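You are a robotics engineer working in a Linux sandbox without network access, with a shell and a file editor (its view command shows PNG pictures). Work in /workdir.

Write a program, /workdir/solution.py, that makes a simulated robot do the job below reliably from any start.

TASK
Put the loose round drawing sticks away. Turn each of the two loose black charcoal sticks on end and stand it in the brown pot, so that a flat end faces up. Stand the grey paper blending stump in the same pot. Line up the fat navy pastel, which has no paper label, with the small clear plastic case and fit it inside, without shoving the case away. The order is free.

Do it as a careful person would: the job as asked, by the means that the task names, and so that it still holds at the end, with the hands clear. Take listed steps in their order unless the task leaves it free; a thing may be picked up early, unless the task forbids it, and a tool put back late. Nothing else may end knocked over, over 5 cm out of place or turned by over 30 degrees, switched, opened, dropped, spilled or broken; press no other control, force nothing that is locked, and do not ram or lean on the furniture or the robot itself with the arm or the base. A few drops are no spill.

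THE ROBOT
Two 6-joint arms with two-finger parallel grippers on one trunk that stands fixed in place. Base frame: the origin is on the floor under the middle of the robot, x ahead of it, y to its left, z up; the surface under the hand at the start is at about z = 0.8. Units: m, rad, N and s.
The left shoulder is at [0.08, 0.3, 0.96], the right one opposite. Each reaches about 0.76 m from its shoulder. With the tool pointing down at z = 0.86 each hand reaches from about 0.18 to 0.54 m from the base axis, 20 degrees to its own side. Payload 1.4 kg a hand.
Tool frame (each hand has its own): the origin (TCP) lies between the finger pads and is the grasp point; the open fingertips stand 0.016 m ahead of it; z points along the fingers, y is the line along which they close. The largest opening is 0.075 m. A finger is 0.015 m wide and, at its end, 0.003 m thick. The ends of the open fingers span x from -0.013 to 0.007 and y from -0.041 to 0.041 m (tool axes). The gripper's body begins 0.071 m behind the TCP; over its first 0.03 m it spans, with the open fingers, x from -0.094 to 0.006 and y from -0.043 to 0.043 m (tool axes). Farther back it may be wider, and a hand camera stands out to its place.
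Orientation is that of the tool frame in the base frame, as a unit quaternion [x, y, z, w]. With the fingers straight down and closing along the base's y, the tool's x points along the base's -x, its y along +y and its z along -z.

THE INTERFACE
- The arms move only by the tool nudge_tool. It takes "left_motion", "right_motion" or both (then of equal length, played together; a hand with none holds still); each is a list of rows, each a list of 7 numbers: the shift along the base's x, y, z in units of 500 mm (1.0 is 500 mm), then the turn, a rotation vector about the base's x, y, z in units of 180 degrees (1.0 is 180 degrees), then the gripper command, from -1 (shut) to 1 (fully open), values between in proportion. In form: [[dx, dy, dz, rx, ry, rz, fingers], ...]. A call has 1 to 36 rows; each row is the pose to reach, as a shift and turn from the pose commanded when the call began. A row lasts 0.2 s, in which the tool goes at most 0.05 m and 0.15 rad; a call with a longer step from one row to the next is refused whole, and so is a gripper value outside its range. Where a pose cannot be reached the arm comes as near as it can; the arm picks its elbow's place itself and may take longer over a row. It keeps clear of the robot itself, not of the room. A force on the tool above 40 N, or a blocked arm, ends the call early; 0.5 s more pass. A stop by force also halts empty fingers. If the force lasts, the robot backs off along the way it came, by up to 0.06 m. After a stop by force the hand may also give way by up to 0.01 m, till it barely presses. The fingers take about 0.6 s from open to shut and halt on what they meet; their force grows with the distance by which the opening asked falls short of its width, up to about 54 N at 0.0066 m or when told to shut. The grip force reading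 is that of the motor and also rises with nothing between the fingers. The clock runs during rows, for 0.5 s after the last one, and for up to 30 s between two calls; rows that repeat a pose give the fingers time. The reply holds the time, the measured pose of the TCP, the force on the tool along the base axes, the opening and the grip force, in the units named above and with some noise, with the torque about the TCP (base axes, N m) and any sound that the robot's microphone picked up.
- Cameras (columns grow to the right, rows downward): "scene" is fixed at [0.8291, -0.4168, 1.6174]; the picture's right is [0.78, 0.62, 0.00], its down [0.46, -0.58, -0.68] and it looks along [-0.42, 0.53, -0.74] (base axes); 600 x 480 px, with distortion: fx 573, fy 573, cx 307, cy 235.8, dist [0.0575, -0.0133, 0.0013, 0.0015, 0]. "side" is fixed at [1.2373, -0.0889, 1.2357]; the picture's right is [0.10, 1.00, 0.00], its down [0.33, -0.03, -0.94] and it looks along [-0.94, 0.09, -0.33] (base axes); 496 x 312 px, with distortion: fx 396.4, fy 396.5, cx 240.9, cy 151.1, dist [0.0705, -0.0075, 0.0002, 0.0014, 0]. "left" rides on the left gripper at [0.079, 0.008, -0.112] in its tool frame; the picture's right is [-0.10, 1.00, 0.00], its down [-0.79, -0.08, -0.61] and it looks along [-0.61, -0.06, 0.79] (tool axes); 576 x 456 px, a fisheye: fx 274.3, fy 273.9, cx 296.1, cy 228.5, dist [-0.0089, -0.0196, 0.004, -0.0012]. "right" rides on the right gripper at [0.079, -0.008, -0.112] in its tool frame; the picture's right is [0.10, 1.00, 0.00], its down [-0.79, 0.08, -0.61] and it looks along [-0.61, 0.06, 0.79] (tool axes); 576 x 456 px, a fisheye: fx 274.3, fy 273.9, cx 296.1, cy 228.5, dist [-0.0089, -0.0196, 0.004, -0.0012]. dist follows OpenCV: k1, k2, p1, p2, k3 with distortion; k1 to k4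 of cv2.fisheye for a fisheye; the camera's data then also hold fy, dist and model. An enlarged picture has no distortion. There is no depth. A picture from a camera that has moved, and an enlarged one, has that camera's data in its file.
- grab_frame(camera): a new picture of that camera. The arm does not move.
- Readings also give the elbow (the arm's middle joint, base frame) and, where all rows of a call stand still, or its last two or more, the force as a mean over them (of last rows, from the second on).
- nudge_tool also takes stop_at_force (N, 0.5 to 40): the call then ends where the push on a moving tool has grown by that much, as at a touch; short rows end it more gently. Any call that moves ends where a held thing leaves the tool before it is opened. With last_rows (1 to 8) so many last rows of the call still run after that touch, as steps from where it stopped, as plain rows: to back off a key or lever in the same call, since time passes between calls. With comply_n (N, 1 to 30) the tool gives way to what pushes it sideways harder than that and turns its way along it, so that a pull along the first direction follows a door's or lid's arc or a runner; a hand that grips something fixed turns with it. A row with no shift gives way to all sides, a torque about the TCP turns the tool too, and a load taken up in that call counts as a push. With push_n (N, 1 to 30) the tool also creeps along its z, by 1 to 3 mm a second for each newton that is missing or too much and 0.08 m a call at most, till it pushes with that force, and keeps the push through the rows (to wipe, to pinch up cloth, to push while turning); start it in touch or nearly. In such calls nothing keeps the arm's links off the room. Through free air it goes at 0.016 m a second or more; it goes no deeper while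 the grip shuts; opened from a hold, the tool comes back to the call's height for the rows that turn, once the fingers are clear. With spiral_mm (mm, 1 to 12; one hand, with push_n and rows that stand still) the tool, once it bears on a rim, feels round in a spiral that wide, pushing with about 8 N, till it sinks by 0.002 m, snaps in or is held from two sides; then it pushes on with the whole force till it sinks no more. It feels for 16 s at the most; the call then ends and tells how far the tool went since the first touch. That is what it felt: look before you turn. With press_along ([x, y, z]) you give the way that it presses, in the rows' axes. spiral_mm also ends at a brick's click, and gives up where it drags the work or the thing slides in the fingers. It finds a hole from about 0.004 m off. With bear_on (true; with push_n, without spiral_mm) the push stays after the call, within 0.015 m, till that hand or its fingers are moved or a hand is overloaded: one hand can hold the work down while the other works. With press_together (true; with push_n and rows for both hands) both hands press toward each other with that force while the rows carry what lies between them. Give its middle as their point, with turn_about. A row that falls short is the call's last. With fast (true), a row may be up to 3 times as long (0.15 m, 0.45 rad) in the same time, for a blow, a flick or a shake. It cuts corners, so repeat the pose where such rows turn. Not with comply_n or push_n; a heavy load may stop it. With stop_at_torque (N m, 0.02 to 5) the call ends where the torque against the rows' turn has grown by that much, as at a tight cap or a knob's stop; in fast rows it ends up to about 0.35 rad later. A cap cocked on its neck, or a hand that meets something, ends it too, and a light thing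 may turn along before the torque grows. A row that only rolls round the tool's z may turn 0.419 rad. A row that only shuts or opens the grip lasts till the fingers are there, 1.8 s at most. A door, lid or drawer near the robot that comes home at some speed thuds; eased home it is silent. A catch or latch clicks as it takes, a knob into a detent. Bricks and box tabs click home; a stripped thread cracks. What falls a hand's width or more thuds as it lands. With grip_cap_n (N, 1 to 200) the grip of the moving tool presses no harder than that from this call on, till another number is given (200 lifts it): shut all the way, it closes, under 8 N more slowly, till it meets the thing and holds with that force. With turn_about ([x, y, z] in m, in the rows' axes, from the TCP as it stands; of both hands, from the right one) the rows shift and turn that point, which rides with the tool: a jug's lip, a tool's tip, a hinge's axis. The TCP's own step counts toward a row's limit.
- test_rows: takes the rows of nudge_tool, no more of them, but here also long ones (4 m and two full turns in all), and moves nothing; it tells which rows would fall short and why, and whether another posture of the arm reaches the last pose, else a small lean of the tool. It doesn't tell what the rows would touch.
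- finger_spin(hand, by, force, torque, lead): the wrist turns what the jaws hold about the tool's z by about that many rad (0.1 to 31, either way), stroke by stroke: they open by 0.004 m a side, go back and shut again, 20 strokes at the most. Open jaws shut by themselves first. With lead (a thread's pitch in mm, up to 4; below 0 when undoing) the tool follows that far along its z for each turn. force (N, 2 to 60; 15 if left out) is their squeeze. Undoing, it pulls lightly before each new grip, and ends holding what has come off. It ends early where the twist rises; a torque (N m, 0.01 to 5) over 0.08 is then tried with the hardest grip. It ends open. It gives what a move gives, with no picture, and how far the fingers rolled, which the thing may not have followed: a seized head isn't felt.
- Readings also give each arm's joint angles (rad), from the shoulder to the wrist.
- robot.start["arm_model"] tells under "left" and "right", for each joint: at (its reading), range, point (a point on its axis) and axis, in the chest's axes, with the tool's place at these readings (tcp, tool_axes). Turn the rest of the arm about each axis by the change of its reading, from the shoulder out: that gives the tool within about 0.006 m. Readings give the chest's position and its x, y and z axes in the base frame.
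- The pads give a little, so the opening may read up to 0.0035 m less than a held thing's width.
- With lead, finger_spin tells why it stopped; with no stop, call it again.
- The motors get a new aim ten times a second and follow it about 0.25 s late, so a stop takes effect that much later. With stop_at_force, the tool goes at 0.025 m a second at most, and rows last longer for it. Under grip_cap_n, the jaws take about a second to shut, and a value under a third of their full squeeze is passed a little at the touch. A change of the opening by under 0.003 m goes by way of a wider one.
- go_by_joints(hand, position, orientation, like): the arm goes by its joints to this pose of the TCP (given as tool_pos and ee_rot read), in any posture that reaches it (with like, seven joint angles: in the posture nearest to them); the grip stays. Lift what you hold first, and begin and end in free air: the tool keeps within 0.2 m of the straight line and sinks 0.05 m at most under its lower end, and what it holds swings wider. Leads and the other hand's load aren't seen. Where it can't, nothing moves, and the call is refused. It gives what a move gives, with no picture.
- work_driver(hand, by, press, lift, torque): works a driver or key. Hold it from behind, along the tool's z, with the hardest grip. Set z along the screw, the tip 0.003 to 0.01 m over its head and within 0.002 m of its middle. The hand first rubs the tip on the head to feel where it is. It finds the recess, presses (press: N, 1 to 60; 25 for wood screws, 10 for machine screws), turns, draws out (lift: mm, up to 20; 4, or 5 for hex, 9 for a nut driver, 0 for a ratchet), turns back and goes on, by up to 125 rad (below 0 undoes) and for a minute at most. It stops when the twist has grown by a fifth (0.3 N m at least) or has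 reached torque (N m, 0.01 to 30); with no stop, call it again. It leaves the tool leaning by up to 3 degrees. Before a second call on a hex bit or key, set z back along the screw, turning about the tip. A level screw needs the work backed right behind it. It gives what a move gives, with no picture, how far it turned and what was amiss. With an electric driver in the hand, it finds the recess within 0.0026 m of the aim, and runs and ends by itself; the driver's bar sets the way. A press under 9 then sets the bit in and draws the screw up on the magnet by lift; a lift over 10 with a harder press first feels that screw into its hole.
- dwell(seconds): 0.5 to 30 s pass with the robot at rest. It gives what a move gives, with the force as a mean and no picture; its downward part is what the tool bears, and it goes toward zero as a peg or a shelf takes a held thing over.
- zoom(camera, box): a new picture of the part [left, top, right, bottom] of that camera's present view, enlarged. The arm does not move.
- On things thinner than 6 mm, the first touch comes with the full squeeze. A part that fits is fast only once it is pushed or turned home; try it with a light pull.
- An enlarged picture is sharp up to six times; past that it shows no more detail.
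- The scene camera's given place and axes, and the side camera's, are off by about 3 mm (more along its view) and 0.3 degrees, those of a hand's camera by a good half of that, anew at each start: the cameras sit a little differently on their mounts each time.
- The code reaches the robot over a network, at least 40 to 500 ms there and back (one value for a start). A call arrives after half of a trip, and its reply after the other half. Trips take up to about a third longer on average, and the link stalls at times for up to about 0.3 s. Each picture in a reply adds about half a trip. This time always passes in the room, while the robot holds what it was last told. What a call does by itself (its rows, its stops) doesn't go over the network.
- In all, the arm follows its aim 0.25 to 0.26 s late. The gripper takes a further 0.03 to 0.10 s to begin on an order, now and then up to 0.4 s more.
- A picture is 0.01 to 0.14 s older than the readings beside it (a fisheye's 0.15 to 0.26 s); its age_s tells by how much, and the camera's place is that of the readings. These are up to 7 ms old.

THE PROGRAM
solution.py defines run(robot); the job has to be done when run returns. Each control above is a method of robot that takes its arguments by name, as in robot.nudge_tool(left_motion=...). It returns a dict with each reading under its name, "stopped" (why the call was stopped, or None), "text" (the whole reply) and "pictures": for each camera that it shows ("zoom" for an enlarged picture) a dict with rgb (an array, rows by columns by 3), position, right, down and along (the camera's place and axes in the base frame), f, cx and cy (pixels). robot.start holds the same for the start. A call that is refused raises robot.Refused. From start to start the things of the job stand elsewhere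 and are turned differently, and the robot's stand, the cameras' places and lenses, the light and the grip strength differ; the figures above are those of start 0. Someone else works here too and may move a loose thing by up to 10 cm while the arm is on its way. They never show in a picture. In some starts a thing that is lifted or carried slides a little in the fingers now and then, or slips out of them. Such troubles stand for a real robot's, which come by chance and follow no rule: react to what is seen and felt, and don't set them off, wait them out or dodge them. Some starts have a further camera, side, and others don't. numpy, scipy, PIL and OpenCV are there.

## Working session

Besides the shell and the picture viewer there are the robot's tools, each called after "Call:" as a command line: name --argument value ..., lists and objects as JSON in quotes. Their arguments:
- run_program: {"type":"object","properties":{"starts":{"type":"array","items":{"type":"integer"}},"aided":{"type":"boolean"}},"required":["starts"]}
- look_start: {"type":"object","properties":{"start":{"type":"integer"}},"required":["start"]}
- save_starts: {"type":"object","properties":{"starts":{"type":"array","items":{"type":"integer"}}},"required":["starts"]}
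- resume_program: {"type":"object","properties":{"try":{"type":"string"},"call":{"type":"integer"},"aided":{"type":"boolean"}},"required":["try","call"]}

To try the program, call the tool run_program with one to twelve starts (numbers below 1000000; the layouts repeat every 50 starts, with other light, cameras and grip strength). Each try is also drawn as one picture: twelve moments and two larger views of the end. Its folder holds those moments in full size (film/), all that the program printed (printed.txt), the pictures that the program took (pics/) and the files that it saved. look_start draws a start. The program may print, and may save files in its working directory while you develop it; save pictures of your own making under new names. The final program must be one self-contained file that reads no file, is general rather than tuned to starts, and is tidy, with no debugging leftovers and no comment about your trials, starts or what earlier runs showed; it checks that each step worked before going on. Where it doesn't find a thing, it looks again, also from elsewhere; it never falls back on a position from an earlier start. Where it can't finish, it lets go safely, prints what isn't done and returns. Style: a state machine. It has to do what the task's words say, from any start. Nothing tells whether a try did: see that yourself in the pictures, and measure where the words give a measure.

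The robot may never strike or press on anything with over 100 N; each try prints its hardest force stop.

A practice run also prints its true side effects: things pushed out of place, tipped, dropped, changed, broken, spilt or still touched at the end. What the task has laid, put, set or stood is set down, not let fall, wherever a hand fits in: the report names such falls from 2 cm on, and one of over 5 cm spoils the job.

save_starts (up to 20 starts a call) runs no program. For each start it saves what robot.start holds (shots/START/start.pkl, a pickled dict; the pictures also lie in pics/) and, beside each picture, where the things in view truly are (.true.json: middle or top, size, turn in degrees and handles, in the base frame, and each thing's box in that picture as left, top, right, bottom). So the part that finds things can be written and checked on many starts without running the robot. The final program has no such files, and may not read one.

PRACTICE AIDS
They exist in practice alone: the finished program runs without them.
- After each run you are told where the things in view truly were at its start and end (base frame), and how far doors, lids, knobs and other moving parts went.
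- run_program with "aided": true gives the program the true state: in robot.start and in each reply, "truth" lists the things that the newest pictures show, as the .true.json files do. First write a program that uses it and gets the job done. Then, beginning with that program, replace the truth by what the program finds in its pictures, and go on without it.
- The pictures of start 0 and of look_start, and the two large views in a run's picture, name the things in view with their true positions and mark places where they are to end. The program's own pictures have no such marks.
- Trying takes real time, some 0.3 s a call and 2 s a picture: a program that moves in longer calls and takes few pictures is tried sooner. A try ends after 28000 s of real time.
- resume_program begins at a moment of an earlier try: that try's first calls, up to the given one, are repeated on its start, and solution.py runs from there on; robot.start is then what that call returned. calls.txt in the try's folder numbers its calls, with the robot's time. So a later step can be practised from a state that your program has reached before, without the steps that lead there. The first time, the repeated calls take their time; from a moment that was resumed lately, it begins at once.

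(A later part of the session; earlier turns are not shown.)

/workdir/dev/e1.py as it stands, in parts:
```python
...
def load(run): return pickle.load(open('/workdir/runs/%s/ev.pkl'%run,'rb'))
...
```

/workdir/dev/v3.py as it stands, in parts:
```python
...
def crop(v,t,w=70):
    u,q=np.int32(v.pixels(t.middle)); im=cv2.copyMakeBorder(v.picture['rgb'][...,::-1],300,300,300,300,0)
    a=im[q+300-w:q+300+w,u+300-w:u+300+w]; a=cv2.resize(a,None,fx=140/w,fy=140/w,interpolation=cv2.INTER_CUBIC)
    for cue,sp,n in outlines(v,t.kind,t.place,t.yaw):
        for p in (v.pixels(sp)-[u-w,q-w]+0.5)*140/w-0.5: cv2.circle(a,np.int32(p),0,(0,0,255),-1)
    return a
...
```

Call:
run_program --starts '[1300,1305,1308,1311,1316,1319,1322,1327,1334,1338,1342,1345]'

```text
start 1300: the program ran to its end; ended at 296 s after 167 calls; force stops 0; side effects: none; picture: runs/085_start1300/film.png
truly, at the start (base frame, m): charcoal stick middle [0.475, 0.176, 0.805], turned 107.0 degrees; brush water pot middle [0.737, 0.094, 0.842], turned -79.0 degrees; charcoal stick middle [0.398, 0.104, 0.805], turned 85.0 degrees; paper blending stump middle [0.345, 0.214, 0.807], turned 91.0 degrees; fat pastel middle [0.473, 0.034, 0.811], turned 58.0 degrees; clear case top [0.469, -0.121, 0.804], turned -170.0 degrees; square pastel middle [0.56, -0.404, 0.815], turned -90.0 degrees; clear pastel case middle [0.469, -0.121, 0.813], turned -170.0 degrees; green working pastel middle [0.594, 0.277, 0.812], turned -7.0 degrees; blue working pastel middle [0.594, 0.349, 0.812], turned -7.0 degrees; square pastel middle [0.58, -0.404, 0.815], turned -89.0 degrees; yellow working pastel middle [0.606, 0.313, 0.812], turned -1.0 degrees; pastel dish middle [0.6, 0.33,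 0.807], turned -94.0 degrees; square pastel middle [0.56, -0.451, 0.815], turned -90.0 degrees; square pastel middle [0.6, -0.403, 0.815], turned -90.0 degrees; red working pastel middle [0.606, 0.385, 0.812], turned -1.0 degrees
truly, at the end (base frame, m): charcoal stick middle [0.734, 0.073, 0.865], turned -78.0 degrees; brush water pot middle [0.737, 0.094, 0.842], turned -79.0 degrees; charcoal stick middle [0.745, 0.117, 0.866], turned 54.0 degrees; paper blending stump middle [0.755, 0.085, 0.871], turned 148.0 degrees; fat pastel middle [0.472, -0.12, 0.815], turned 11.0 degrees; clear case top [0.469, -0.121, 0.804], turned -170.0 degrees; square pastel middle [0.56, -0.451, 0.815], turned -90.0 degrees; square pastel middle [0.56, -0.498, 0.815], turned -89.0 degrees; square pastel middle [0.56, -0.404, 0.815], turned -90.0 degrees; square pastel middle [0.56, -0.544, 0.815], turned -90.0 degrees; square pastel middle [0.58, -0.45, 0.815], turned -90.0 degrees; square pastel middle [0.58, -0.498, 0.814], turned -90.0 degrees; square pastel middle [0.56, -0.592, 0.815], turned -90.0 degrees; square pastel middle [0.58, -0.404, 0.815], turned -89.0 degrees; square pastel middle [0.58, -0.545, 0.814], turned -90.0 degrees; square pastel middle [0.6, -0.45, 0.815], turned -90.0 degrees
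Everything is put away.

start 1305: the program ran to its end; ended at 276 s after 155 calls; force stops 0; side effects: none; picture: runs/085_start1305/film.png
truly, at the start (base frame, m): charcoal stick middle [0.437, 0.13, 0.805], turned 73.0 degrees; brush water pot middle [0.698, 0.048, 0.842], turned 16.0 degrees; charcoal stick middle [0.356, 0.084, 0.805], turned 92.0 degrees; paper blending stump middle [0.264, 0.046, 0.807], turned 135.0 degrees; fat pastel middle [0.26, -0.17, 0.811], turned 100.0 degrees; clear case top [0.385, -0.053, 0.804], turned 54.0 degrees; blue working pastel middle [0.544, 0.299, 0.812], turned -7.0 degrees; pastel dish middle [0.55, 0.28, 0.807], turned -94.0 degrees; red working pastel middle [0.556, 0.335, 0.812], turned -1.0 degrees; yellow working pastel middle [0.556, 0.263, 0.812], turned -1.0 degrees; green working pastel middle [0.544, 0.227, 0.812], turned -7.0 degrees; square pastel middle [0.51, -0.454, 0.815], turned -90.0 degrees; square pastel middle [0.53, -0.454, 0.815], turned -89.0 degrees; square pastel middle [0.55, -0.453, 0.815], turned -90.0 degrees; square pastel middle [0.51, -0.501, 0.815], turned -90.0 degrees; square pastel middle [0.57, -0.453, 0.815], turned -90.0 degrees
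truly, at the end (base frame, m): charcoal stick middle [0.718, 0.041, 0.865], turned 155.0 degrees; brush water pot middle [0.698, 0.048, 0.842], turned 16.0 degrees; charcoal stick middle [0.715, 0.065, 0.866], turned 64.0 degrees; paper blending stump middle [0.704, 0.054, 0.873], turned -132.0 degrees; fat pastel middle [0.387, -0.052, 0.815], turned 55.0 degrees; clear case top [0.385, -0.053, 0.804], turned 54.0 degrees; square pastel middle [0.51, -0.454, 0.815], turned -90.0 degrees; square pastel middle [0.51, -0.501, 0.815], turned -90.0 degrees; square pastel middle [0.51, -0.548, 0.815], turned -89.0 degrees; square pastel middle [0.53, -0.454, 0.815], turned -89.0 degrees; square pastel middle [0.53, -0.5, 0.815], turned -90.0 degrees; square pastel middle [0.51, -0.594, 0.815], turned -90.0 degrees; square pastel middle [0.53, -0.548, 0.814], turned -90.0 degrees; square pastel middle [0.55, -0.453, 0.815], turned -90.0 degrees; square pastel middle [0.55, -0.5, 0.815], turned -90.0 degrees; square pastel middle [0.53, -0.595, 0.814], turned -90.0 degrees
Everything is put away.

start 1308: the program ran to its end; ended at 358 s after 173 calls; force stops 0; side effects: none; picture: runs/085_start1308/film.png
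truly, at the start (base frame, m): charcoal stick middle [0.547, 0.033, 0.805], turned -62.0 degrees; brush water pot middle [0.721, -0.009, 0.842], turned -155.0 degrees; charcoal stick middle [0.457, 0.11, 0.805], turned -97.0 degrees; paper blending stump middle [0.366, 0.225, 0.807], turned -149.0 degrees; fat pastel middle [0.385, 0.004, 0.811], turned -135.0 degrees; clear case top [0.359, -0.105, 0.804], turned -154.0 degrees; clear pastel case middle [0.359, -0.105, 0.813], turned -154.0 degrees; blue working pastel middle [0.644, 0.299, 0.812], turned -7.0 degrees; green working pastel middle [0.644, 0.227, 0.812], turned -7.0 degrees; pastel dish middle [0.65, 0.28, 0.807], turned -94.0 degrees; yellow working pastel middle [0.656, 0.263, 0.812], turned -1.0 degrees; red working pastel middle [0.656, 0.335, 0.812], turned -1.0 degrees; square pastel middle [0.61, -0.454, 0.815], turned -90.0 degrees; square pastel middle [0.63, -0.454, 0.815], turned -89.0 degrees; square pastel middle [0.61, -0.501, 0.815], turned -90.0 degrees; square pastel middle [0.65, -0.453, 0.815], turned -90.0 degrees
truly, at the end (base frame, m): charcoal stick middle [0.73, -0.003, 0.866], turned -17.0 degrees; brush water pot middle [0.721, -0.009, 0.842], turned -155.0 degrees; charcoal stick middle [0.737, -0.027, 0.865], turned 99.0 degrees; paper blending stump middle [0.725, -0.031, 0.873], turned 101.0 degrees; fat pastel middle [0.358, -0.106, 0.815], turned -153.0 degrees; clear case top [0.359, -0.107, 0.804], turned -153.0 degrees; clear pastel case middle [0.359, -0.107, 0.813], turned -153.0 degrees; square pastel middle [0.61, -0.454, 0.815], turned -90.0 degrees; square pastel middle [0.61, -0.501, 0.815], turned -90.0 degrees; square pastel middle [0.61, -0.548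, 0.815], turned -89.0 degrees; square pastel middle [0.63, -0.454, 0.815], turned -89.0 degrees; square pastel middle [0.63, -0.5, 0.815], turned -90.0 degrees; square pastel middle [0.61, -0.594, 0.815], turned -90.0 degrees; square pastel middle [0.63, -0.548, 0.814], turned -90.0 degrees; square pastel middle [0.65, -0.453, 0.815], turned -90.0 degrees; square pastel middle [0.61, -0.642, 0.815], turned -90.0 degrees
Everything is put away.

start 1311: the program ran to its end; ended at 320 s after 178 calls; force stops 0; side effects: none; picture: runs/085_start1311/film.png
truly, at the start (base frame, m): charcoal stick middle [0.52, 0.101, 0.805], turned -122.0 degrees; brush water pot middle [0.723, 0.083, 0.842], turned 93.0 degrees; charcoal stick middle [0.348, 0.167, 0.805], turned 171.0 degrees; paper blending stump middle [0.386, 0.302, 0.807], turned 120.0 degrees; fat pastel middle [0.521, -0.01, 0.811], turned -140.0 degrees; clear case top [0.395, -0.138, 0.804], turned 59.0 degrees; clear pastel case middle [0.395, -0.138, 0.813], turned 59.0 degrees; square pastel middle [0.61, -0.404, 0.815], turned -90.0 degrees; green working pastel middle [0.644, 0.277, 0.812], turned -7.0 degrees; blue working pastel middle [0.644, 0.349, 0.812], turned -7.0 degrees; square pastel middle [0.63, -0.404, 0.815], turned -89.0 degrees; pastel dish middle [0.65, 0.33, 0.807], turned -94.0 degrees; yellow working pastel middle [0.656, 0.313, 0.812], turned -1.0 degrees; square pastel middle [0.61, -0.451, 0.815], turned -90.0 degrees; red working pastel middle [0.656, 0.385, 0.812], turned -1.0 degrees; square pastel middle [0.65, -0.403, 0.815], turned -90.0 degrees
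truly, at the end (base frame, m): charcoal stick middle [0.735, 0.102, 0.865], turned 64.0 degrees; brush water pot middle [0.723, 0.083, 0.842], turned 93.0 degrees; charcoal stick middle [0.736, 0.07, 0.862], turned -176.0 degrees; paper blending stump middle [0.736, 0.086, 0.866], turned -164.0 degrees; fat pastel middle [0.392, -0.138, 0.815], turned -119.0 degrees; clear case top [0.394, -0.137, 0.804], turned 61.0 degrees; clear pastel case middle [0.394, -0.137, 0.813], turned 61.0 degrees; square pastel middle [0.61, -0.451, 0.815], turned -90.0 degrees; square pastel middle [0.61, -0.498, 0.815], turned -89.0 degrees; square pastel middle [0.61, -0.404, 0.815], turned -90.0 degrees; square pastel middle [0.61, -0.544, 0.815], turned -90.0 degrees; square pastel middle [0.61, -0.592, 0.815], turned -90.0 degrees; square pastel middle [0.63, -0.45, 0.815], turned -90.0 degrees; square pastel middle [0.63, -0.498, 0.814], turned -90.0 degrees; square pastel middle [0.63, -0.404, 0.815], turned -89.0 degrees; square pastel middle [0.63, -0.545, 0.814], turned -90.0 degrees
Everything is put away.

start 1316: the program ran to its end; ended at 327 s after 146 calls; force stops 0; side effects: none; picture: runs/085_start1316/film.png
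truly, at the start (base frame, m): charcoal stick middle [0.509, 0.027, 0.805], turned -89.0 degrees; brush water pot middle [0.767, 0.029, 0.842], turned 178.0 degrees; charcoal stick middle [0.472, 0.169, 0.805], turned -117.0 degrees; paper blending stump middle [0.353, 0.116, 0.807], turned -158.0 degrees; fat pastel middle [0.397, -0.013, 0.811], turned 71.0 degrees; clear case top [0.428, -0.22, 0.804], turned -41.0 degrees; clear pastel case middle [0.428, -0.22, 0.813], turned -41.0 degrees; blue working pastel middle [0.644, 0.299, 0.812], turned -7.0 degrees; green working pastel middle [0.644, 0.227, 0.812], turned -7.0 degrees; pastel dish middle [0.65, 0.28, 0.807], turned -94.0 degrees; yellow working pastel middle [0.656, 0.263, 0.812], turned -1.0 degrees; red working pastel middle [0.656, 0.335, 0.812], turned -1.0 degrees; square pastel middle [0.61, -0.454, 0.815], turned -90.0 degrees; square pastel middle [0.63, -0.454, 0.815], turned -89.0 degrees; square pastel middle [0.61, -0.501, 0.815], turned -90.0 degrees; square pastel middle [0.65, -0.453, 0.815], turned -90.0 degrees
truly, at the end (base frame, m): charcoal stick middle [0.758, 0.004, 0.866], turned 108.0 degrees; brush water pot middle [0.767, 0.029, 0.842], turned 177.0 degrees; charcoal stick middle [0.765, 0.045, 0.862], turned -93.0 degrees; paper blending stump middle [0.75, 0.025, 0.867], turned -28.0 degrees; fat pastel middle [0.43, -0.222, 0.815], turned 139.0 degrees; clear case top [0.428, -0.22, 0.804], turned -41.0 degrees; clear pastel case middle [0.428, -0.22, 0.813], turned -41.0 degrees; square pastel middle [0.61, -0.454, 0.815], turned -90.0 degrees; square pastel middle [0.61, -0.501, 0.815], turned -90.0 degrees; square pastel middle [0.61, -0.548, 0.815], turned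 -89.0 degrees; square pastel middle [0.63, -0.454, 0.815], turned -89.0 degrees; square pastel middle [0.61, -0.594, 0.815], turned -90.0 degrees; square pastel middle [0.63, -0.5, 0.815], turned -90.0 degrees; square pastel middle [0.63, -0.548, 0.814], turned -90.0 degrees; square pastel middle [0.61, -0.642, 0.815], turned -90.0 degrees; square pastel middle [0.65, -0.453, 0.815], turned -90.0 degrees
Everything is put away.

start 1319: the program ran to its end; ended at 274 s after 150 calls; force stops 0; side effects: none; picture: runs/085_start1319/film.png
truly, at the start (base frame, m): charcoal stick middle [0.573, 0.12, 0.805], turned 84.0 degrees; brush water pot middle [0.684, 0.036, 0.842], turned -116.0 degrees; charcoal stick middle [0.508, 0.168, 0.805], turned 71.0 degrees; paper blending stump middle [0.428, 0.037, 0.807], turned 22.0 degrees; fat pastel middle [0.441, -0.206, 0.811], turned 19.0 degrees; clear case top [0.503, -0.08, 0.804], turned -41.0 degrees; clear pastel case middle [0.503, -0.08, 0.813], turned -41.0 degrees; blue working pastel middle [0.694, 0.299, 0.812], turned -7.0 degrees; green working pastel middle [0.694, 0.227, 0.812], turned -7.0 degrees; pastel dish middle [0.7, 0.28, 0.807], turned -94.0 degrees; red working pastel middle [0.706, 0.335, 0.812], turned -1.0 degrees; yellow working pastel middle [0.706, 0.263, 0.812], turned -1.0 degrees; square pastel middle [0.66, -0.501, 0.815], turned -90.0 degrees; square pastel middle [0.68, -0.5, 0.815], turned -90.0 degrees; square pastel middle [0.66, -0.548, 0.815], turned -89.0 degrees; square pastel middle [0.68, -0.548, 0.814], turned -90.0 degrees
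truly, at the end (base frame, m): charcoal stick middle [0.687, 0.013, 0.865], turned -80.0 degrees; brush water pot middle [0.684, 0.036, 0.842], turned -116.0 degrees; charcoal stick middle [0.702, 0.052, 0.865], turned 20.0 degrees; paper blending stump middle [0.705, 0.033, 0.872], turned 171.0 degrees; fat pastel middle [0.501, -0.078, 0.815], turned 138.0 degrees; clear case top [0.503, -0.079, 0.804], turned -42.0 degrees
Everything is put away.

start 1322: the program ran to its end; ended at 323 s after 148 calls; force stops 0; side effects: none; picture: runs/085_start1322/film.png
truly, at the start (base frame, m): charcoal stick middle [0.494, 0.036, 0.805], turned -96.0 degrees; brush water pot middle [0.783, 0.135, 0.842], turned 99.0 degrees; charcoal stick middle [0.298, 0.145, 0.805], turned 0.0 degrees; paper blending stump middle [0.319, 0.072, 0.807], turned 144.0 degrees; fat pastel middle [0.345, -0.07, 0.811], turned 20.0 degrees; clear case top [0.426, 0.02, 0.804], turned 100.0 degrees; square pastel middle [0.56, -0.404, 0.815], turned -90.0 degrees; green working pastel middle [0.594, 0.277, 0.812], turned -7.0 degrees; blue working pastel middle [0.594, 0.349, 0.812], turned -7.0 degrees; square pastel middle [0.58, -0.404, 0.815], turned -89.0 degrees; yellow working pastel middle [0.606, 0.313, 0.812], turned -1.0 degrees; pastel dish middle [0.6, 0.33, 0.807], turned -94.0 degrees; square pastel middle [0.56, -0.451, 0.815], turned -90.0 degrees; red working pastel middle [0.606, 0.385, 0.812], turned -1.0 degrees; square pastel middle [0.6, -0.403, 0.815], turned -90.0 degrees; square pastel middle [0.58, -0.45, 0.815], turned -90.0 degrees
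truly, at the end (base frame, m): charcoal stick middle [0.787, 0.112, 0.865], turned 96.0 degrees; brush water pot middle [0.783, 0.135, 0.842], turned 99.0 degrees; charcoal stick middle [0.79, 0.157, 0.865], turned 74.0 degrees; paper blending stump middle [0.803, 0.133, 0.871], turned 177.0 degrees; fat pastel middle [0.427, 0.02, 0.815], turned 99.0 degrees; clear case top [0.426, 0.02, 0.804], turned 100.0 degrees; square pastel middle [0.56, -0.451, 0.815], turned -90.0 degrees; square pastel middle [0.56, -0.498, 0.815], turned -89.0 degrees; square pastel middle [0.56, -0.404, 0.815], turned -90.0 degrees; square pastel middle [0.56, -0.544, 0.815], turned -90.0 degrees; square pastel middle [0.58, -0.45, 0.815], turned -90.0 degrees; square pastel middle [0.58, -0.498, 0.814], turned -90.0 degrees; square pastel middle [0.56, -0.592, 0.815], turned -90.0 degrees; square pastel middle [0.58, -0.404, 0.815], turned -89.0 degrees; square pastel middle [0.58, -0.545, 0.814], turned -90.0 degrees; square pastel middle [0.6, -0.45, 0.815], turned -90.0 degrees
truly, parts that move: easel desk turns from 0 (shut) to 50 (open) degrees: -0 at the start, -0 to -0 on the way, -0 at the end
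Everything is put away.

start 1327: the program ran to its end; ended at 337 s after 172 calls; force stops 0; side effects: none; picture: runs/085_start1327/film.png
truly, at the start (base frame, m): charcoal stick middle [0.511, 0.144, 0.805], turned -115.0 degrees; brush water pot middle [0.692, 0.03, 0.842], turned 141.0 degrees; charcoal stick middle [0.455, -0.014, 0.805], turned -178.0 degrees; paper blending stump middle [0.4, 0.094, 0.807], turned 77.0 degrees; fat pastel middle [0.394, -0.189, 0.811], turned 154.0 degrees; clear case top [0.526, -0.239, 0.804], turned 81.0 degrees; clear pastel case middle [0.526, -0.239, 0.813], turned 81.0 degrees; blue working pastel middle [0.644, 0.299, 0.812], turned -7.0 degrees; green working pastel middle [0.644, 0.227, 0.812], turned -7.0 degrees; pastel dish middle [0.65, 0.28, 0.807], turned -94.0 degrees; yellow working pastel middle [0.656, 0.263, 0.812], turned -1.0 degrees; red working pastel middle [0.656, 0.335, 0.812], turned -1.0 degrees; square pastel middle [0.61, -0.454, 0.815], turned -90.0 degrees; square pastel middle [0.63, -0.454, 0.815], turned -89.0 degrees; square pastel middle [0.61, -0.501, 0.815], turned -90.0 degrees; square pastel middle [0.65, -0.453, 0.815], turned -90.0 degrees
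truly, at the end (base frame, m): charcoal stick middle [0.686, 0.04, 0.859], turned 142.0 degrees; brush water pot middle [0.692, 0.03, 0.842], turned 140.0 degrees; charcoal stick middle [0.694, 0.022, 0.866], turned -149.0 degrees; paper blending stump middle [0.672, 0.031, 0.869], turned 126.0 degrees; fat pastel middle [0.526, -0.243, 0.815], turned 82.0 degrees; clear case top [0.526, -0.239, 0.804], turned 81.0 degrees; clear pastel case middle [0.526, -0.239, 0.813], turned 81.0 degrees; square pastel middle [0.61, -0.454, 0.815], turned -90.0 degrees; square pastel middle [0.61, -0.501, 0.815], turned -90.0 degrees; square pastel middle [0.61, -0.548, 0.815], turned -89.0 degrees; square pastel middle [0.61, -0.594, 0.815], turned -90.0 degrees; square pastel middle [0.63, -0.454, 0.815], turned -89.0 degrees; square pastel middle [0.63, -0.5, 0.815], turned -90.0 degrees; square pastel middle [0.63, -0.548, 0.814], turned -90.0 degrees; square pastel middle [0.61, -0.642, 0.815], turned -90.0 degrees
Everything is put away.

start 1334: the program ran to its end; ended at 304 s after 147 calls; force stops 0; side effects: none; picture: runs/085_start1334/film.png
truly, at the start (base frame, m): charcoal stick middle [0.523, 0.097, 0.805], turned -80.0 degrees; brush water pot middle [0.643, 0.045, 0.842], turned -110.0 degrees; charcoal stick middle [0.445, 0.078, 0.805], turned -72.0 degrees; paper blending stump middle [0.42, 0.244, 0.807], turned 104.0 degrees; fat pastel middle [0.321, 0.083, 0.811], turned 75.0 degrees; clear case top [0.463, -0.192, 0.804], turned -151.0 degrees; clear pastel case middle [0.463, -0.192, 0.813], turned -151.0 degrees; square pastel middle [0.61, -0.404, 0.815], turned -90.0 degrees; green working pastel middle [0.644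, 0.277, 0.812], turned -7.0 degrees; blue working pastel middle [0.644, 0.349, 0.812], turned -7.0 degrees; square pastel middle [0.63, -0.404, 0.815], turned -89.0 degrees; pastel dish middle [0.65, 0.33, 0.807], turned -94.0 degrees; yellow working pastel middle [0.656, 0.313, 0.812], turned -1.0 degrees; square pastel middle [0.61, -0.451, 0.815], turned -90.0 degrees; red working pastel middle [0.656, 0.385, 0.812], turned -1.0 degrees; square pastel middle [0.63, -0.45, 0.815], turned -90.0 degrees
truly, at the end (base frame, m): charcoal stick middle [0.659, 0.029, 0.864], turned -178.0 degrees; brush water pot middle [0.643, 0.045, 0.842], turned -110.0 degrees; charcoal stick middle [0.657, 0.056, 0.861], turned -3.0 degrees; paper blending stump middle [0.665, 0.044, 0.873], turned 175.0 degrees; fat pastel middle [0.462, -0.193, 0.815], turned -151.0 degrees; clear case top [0.463, -0.192, 0.804], turned -151.0 degrees; clear pastel case middle [0.463, -0.192, 0.813], turned -151.0 degrees; square pastel middle [0.61, -0.498, 0.815], turned -89.0 degrees; square pastel middle [0.61, -0.451, 0.815], turned -90.0 degrees; square pastel middle [0.61, -0.544, 0.815], turned -90.0 degrees; square pastel middle [0.61, -0.404, 0.815], turned -90.0 degrees; square pastel middle [0.61, -0.592, 0.815], turned -90.0 degrees; square pastel middle [0.63, -0.498, 0.814], turned -90.0 degrees; square pastel middle [0.63, -0.45, 0.815], turned -90.0 degrees; square pastel middle [0.63, -0.545, 0.814], turned -90.0 degrees; square pastel middle [0.63, -0.404, 0.815], turned -89.0 degrees
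Everything is put away.

start 1338: the program ran to its end; ended at 340 s after 185 calls; force stops 0; side effects: none; picture: runs/085_start1338/film.png
truly, at the start (base frame, m): charcoal stick middle [0.574, 0.077, 0.805], turned -73.0 degrees; brush water pot middle [0.721, -0.067, 0.842], turned -164.0 degrees; charcoal stick middle [0.511, 0.023, 0.805], turned 87.0 degrees; paper blending stump middle [0.443, 0.152, 0.807], turned -19.0 degrees; fat pastel middle [0.395, -0.252, 0.811], turned 15.0 degrees; clear case top [0.541, -0.215, 0.804], turned -45.0 degrees; clear pastel case middle [0.541, -0.215, 0.813], turned -45.0 degrees; blue working pastel middle [0.694, 0.249, 0.812], turned -7.0 degrees; red working pastel middle [0.706, 0.285, 0.812], turned -1.0 degrees; pastel dish middle [0.7, 0.23, 0.807], turned -94.0 degrees; yellow working pastel middle [0.706, 0.213, 0.812], turned -1.0 degrees; green working pastel middle [0.694, 0.177, 0.812], turned -7.0 degrees; square pastel middle [0.66, -0.504, 0.815], turned -90.0 degrees; square pastel middle [0.68, -0.504, 0.815], turned -89.0 degrees; square pastel middle [0.66, -0.551, 0.815], turned -90.0 degrees; square pastel middle [0.7, -0.503, 0.815], turned -90.0 degrees
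truly, at the end (base frame, m): charcoal stick middle [0.741, -0.073, 0.862], turned 112.0 degrees; brush water pot middle [0.721, -0.067, 0.842], turned -164.0 degrees; charcoal stick middle [0.721, -0.045, 0.863], turned 34.0 degrees; paper blending stump middle [0.729, -0.082, 0.868], turned 118.0 degrees; fat pastel middle [0.54, -0.215, 0.815], turned -45.0 degrees; clear case top [0.541, -0.215, 0.804], turned -45.0 degrees; clear pastel case middle [0.541, -0.215, 0.813], turned -45.0 degrees
Everything is put away.

start 1342: the program ran to its end; ended at 288 s after 139 calls; force stops 0; side effects: none; picture: runs/085_start1342/film.png
truly, at the start (base frame, m): charcoal stick middle [0.462, 0.021, 0.805], turned 18.0 degrees; brush water pot middle [0.678, 0.072, 0.842], turned 130.0 degrees; charcoal stick middle [0.44, 0.127, 0.805], turned 129.0 degrees; paper blending stump middle [0.305, -0.029, 0.807], turned 171.0 degrees; fat pastel middle [0.438, -0.194, 0.811], turned 34.0 degrees; clear case top [0.47, -0.061, 0.804], turned 176.0 degrees; blue working pastel middle [0.594, 0.249, 0.812], turned -7.0 degrees; red working pastel middle [0.606, 0.285, 0.812], turned -1.0 degrees; pastel dish middle [0.6, 0.23, 0.807], turned -94.0 degrees; yellow working pastel middle [0.606, 0.213, 0.812], turned -1.0 degrees; green working pastel middle [0.594, 0.177, 0.812], turned -7.0 degrees; clear pastel case middle [0.47, -0.061, 0.813], turned 176.0 degrees; square pastel middle [0.56, -0.504, 0.815], turned -90.0 degrees; sanguine pastel pencil middle [0.64, 0.42, 0.804], turned -2.0 degrees; square pastel middle [0.58, -0.504, 0.815], turned -89.0 degrees; square pastel middle [0.6, -0.503, 0.815], turned -90.0 degrees
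truly, at the end (base frame, m): charcoal stick middle [0.693, 0.094, 0.866], turned -156.0 degrees; brush water pot middle [0.678, 0.072, 0.842], turned 130.0 degrees; charcoal stick middle [0.699, 0.075, 0.864], turned -149.0 degrees; paper blending stump middle [0.679, 0.095, 0.874], turned -88.0 degrees; fat pastel middle [0.47, -0.063, 0.815], turned 176.0 degrees; clear case top [0.471, -0.062, 0.804], turned 176.0 degrees; square pastel middle [0.56, -0.551, 0.815], turned -90.0 degrees; square pastel middle [0.58, -0.504, 0.815], turned -89.0 degrees; square pastel middle [0.56, -0.598, 0.815], turned -89.0 degrees; square pastel middle [0.58, -0.55, 0.815], turned -90.0 degrees; square pastel middle [0.6, -0.503, 0.815], turned -90.0 degrees; square pastel middle [0.58, -0.598, 0.814], turned -90.0 degrees; square pastel middle [0.56, -0.644, 0.815], turned -90.0 degrees; square pastel middle [0.6, -0.55, 0.815], turned -90.0 degrees; square pastel middle [0.62, -0.503, 0.815], turned -90.0 degrees; square pastel middle [0.58, -0.645, 0.814], turned -90.0 degrees
Everything is put away.

start 1345: the program ran to its end; ended at 420 s after 182 calls; force stops 0; side effects: none; picture: runs/085_start1345/film.png
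truly, at the start (base frame, m): charcoal stick middle [0.549, 0.071, 0.805], turned 94.0 degrees; brush water pot middle [0.796, 0.073, 0.842], turned 143.0 degrees; charcoal stick middle [0.498, 0.24, 0.805], turned -87.0 degrees; paper blending stump middle [0.456, 0.077, 0.807], turned 117.0 degrees; fat pastel middle [0.396, -0.177, 0.811], turned 137.0 degrees; clear case top [0.551, -0.026, 0.804], turned 4.0 degrees; blue working pastel middle [0.644, 0.299, 0.812], turned -7.0 degrees; green working pastel middle [0.644, 0.227, 0.812], turned -7.0 degrees; pastel dish middle [0.65, 0.28, 0.807], turned -94.0 degrees; yellow working pastel middle [0.656, 0.263, 0.812], turned -1.0 degrees; red working pastel middle [0.656, 0.335, 0.812], turned -1.0 degrees; square pastel middle [0.61, -0.454, 0.815], turned -90.0 degrees; square pastel middle [0.63, -0.454, 0.815], turned -89.0 degrees; square pastel middle [0.61, -0.501, 0.815], turned -90.0 degrees; square pastel middle [0.65, -0.453, 0.815], turned -90.0 degrees; square pastel middle [0.63, -0.5, 0.815], turned -90.0 degrees
truly, at the end (base frame, m): charcoal stick middle [0.791, 0.094, 0.865], turned 117.0 degrees; brush water pot middle [0.796, 0.073, 0.842], turned 143.0 degrees; charcoal stick middle [0.783, 0.055, 0.864], turned 5.0 degrees; paper blending stump middle [0.782, 0.069, 0.867], turned -8.0 degrees; fat pastel middle [0.554, -0.026, 0.815], turned -177.0 degrees; clear case top [0.551, -0.026, 0.804], turned 4.0 degrees; square pastel middle [0.61, -0.454, 0.815], turned -90.0 degrees; square pastel middle [0.61, -0.501, 0.815], turned -90.0 degrees; square pastel middle [0.61, -0.548, 0.815], turned -89.0 degrees; square pastel middle [0.61, -0.594, 0.815], turned -90.0 degrees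; square pastel middle [0.63, -0.454, 0.815], turned -89.0 degrees; square pastel middle [0.63, -0.5, 0.815], turned -90.0 degrees; square pastel middle [0.63, -0.548, 0.814], turned -90.0 degrees; square pastel middle [0.61, -0.642, 0.815], turned -90.0 degrees; square pastel middle [0.63, -0.595, 0.814], turned -90.0 degrees
Everything is put away.
```

```bash
cd /workdir && python3 - <<'E'
from PIL import Image, ImageDraw
import glob, json, numpy as np
P={1300:((.737,.094),(.469,-.121)),1305:((.698,.048),(.385,-.053)),1308:((.721,-.009),(.359,-.107)),1311:((.723,.083),(.394,-.137)),1316:((.767,.029),(.428,-.22)),1319:((.684,.036),(.503,-.079)),1322:((.783,.135),(.426,.02)),1327:((.692,.03),(.526,-.239)),1334:((.643,.045),(.463,-.192)),1338:((.721,-.067),(.541,-.215)),1342:((.678,.072),(.471,-.062)),1345:((.796,.073),(.551,-.026))}
S=190
m=Image.new('RGB',(S*8,S*3))
for i,(s,(pot,case)) in enumerate(P.items()):
    d=f'runs/085_start{s}/'
    fs=sorted(glob.glob(d+'pics/*_scene.png')); j=json.load(open(fs[-1][:-3]+'json'))
    print(s,'surveys',len(fs)-1,end='; ')
    im=Image.open(fs[-1]).convert('RGB')
    for k,(p,z) in enumerate(((pot,.865),(case,.813))):
        v=np.array([*p,z])-j['position']; zc=v@j['along']
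        u,w=j['cx']+j['f']*(v@j['right'])/zc, j['cy']+j['f']*(v@j['down'])/zc; r=j['f']*0.085/zc
        m.paste(im.crop((int(u-r),int(w-r),int(u+r),int(w+r))).resize((S,S),Image.LANCZOS),(((i%4)*2+k)*S,(i//4)*S))
    ImageDraw.Draw(m).text(((i%4)*2*S+3,(i//4)*S+3),str(s),fill='red')
m.save('dev/m1.png')
E
md5sum solution.py dev/cand_085.py; cp solution.py dev/good_085.py
```

```text
1300 surveys 5; 1305 surveys 5; 1308 surveys 7; 1311 surveys 5; 1316 surveys 5; 1319 surveys 5; 1322 surveys 5; 1327 surveys 6; 1334 surveys 5; 1338 surveys 6; 1342 surveys 5; 1345 surveys 6; c29319994ff5568bd3e746fb9d65a2de  solution.py
c29319994ff5568bd3e746fb9d65a2de  dev/cand_085.py
```

View /workdir/dev/m1.png

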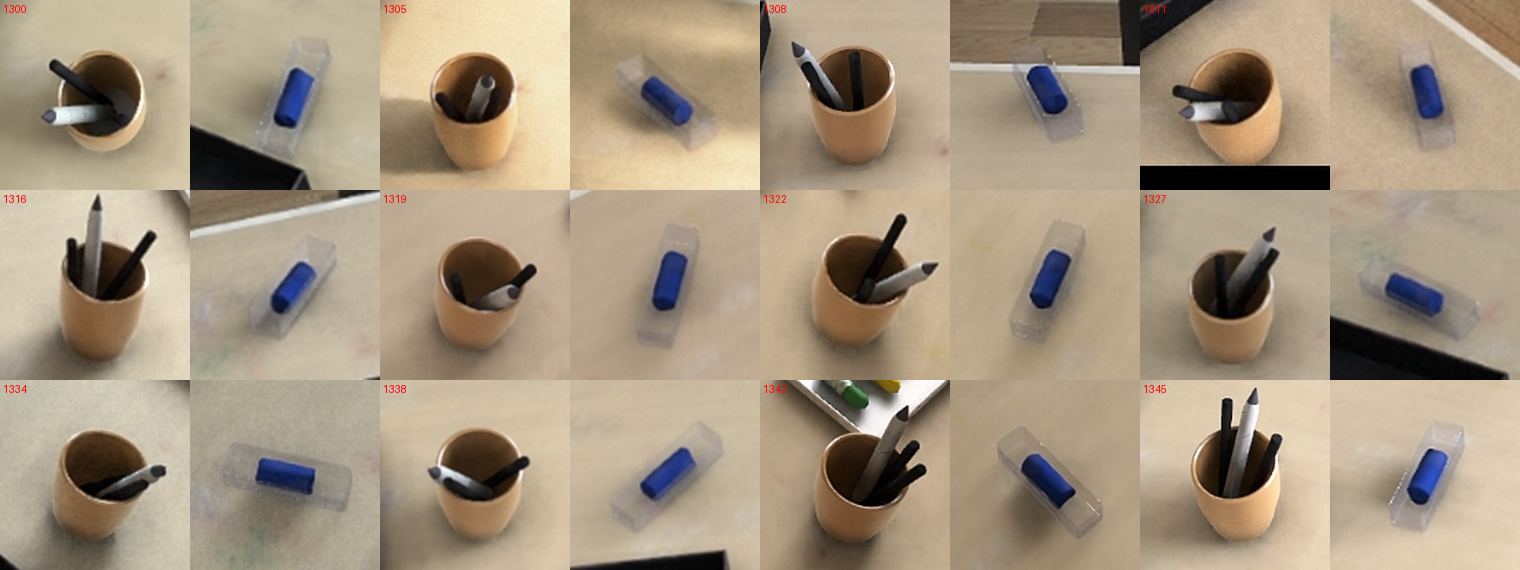

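```bash
cd /workdir && python3 - <<'E'
from PIL import Image, ImageDraw
import glob, json, numpy as np
W,H=230,170
m=Image.new('RGB',(W*7,H*4))
for i,s in enumerate((1308,1327,1338,1345)):
    fs=sorted(glob.glob(f'runs/085_start{s}/pics/*_scene.png'))[1:]
    for k,f in enumerate(fs):
        j=json.load(open(f[:-3]+'json')); im=Image.open(f).convert('RGB')
        v=np.array([.53,.03,.81])-j['position']; zc=v@j['along']
        u,w=j['cx']+j['f']*(v@j['right'])/zc, j['cy']+j['f']*(v@j['down'])/zc; r=j['f']*0.33/zc
        m.paste(im.crop((int(u-r),int(w-r*H/W),int(u+r),int(w+r*H/W))).resize((W,H),Image.LANCZOS),(k*W,i*H))
        ImageDraw.Draw(m).text((k*W+3,i*H+3),f'{s} {f[-13:-10]}',fill='red')
m.save('dev/m2.png')
E
```

```text
(no output)
```

View /workdir/dev/m2.png

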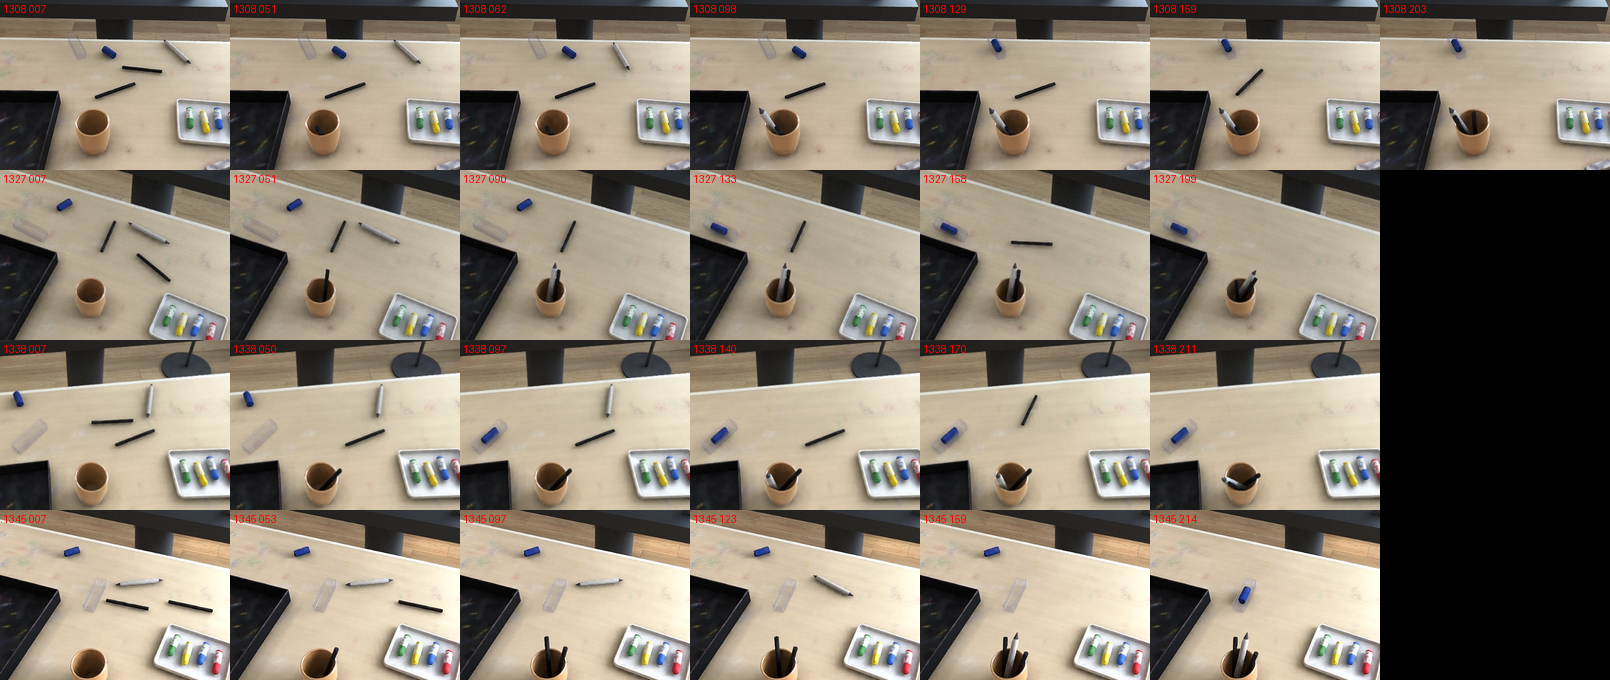

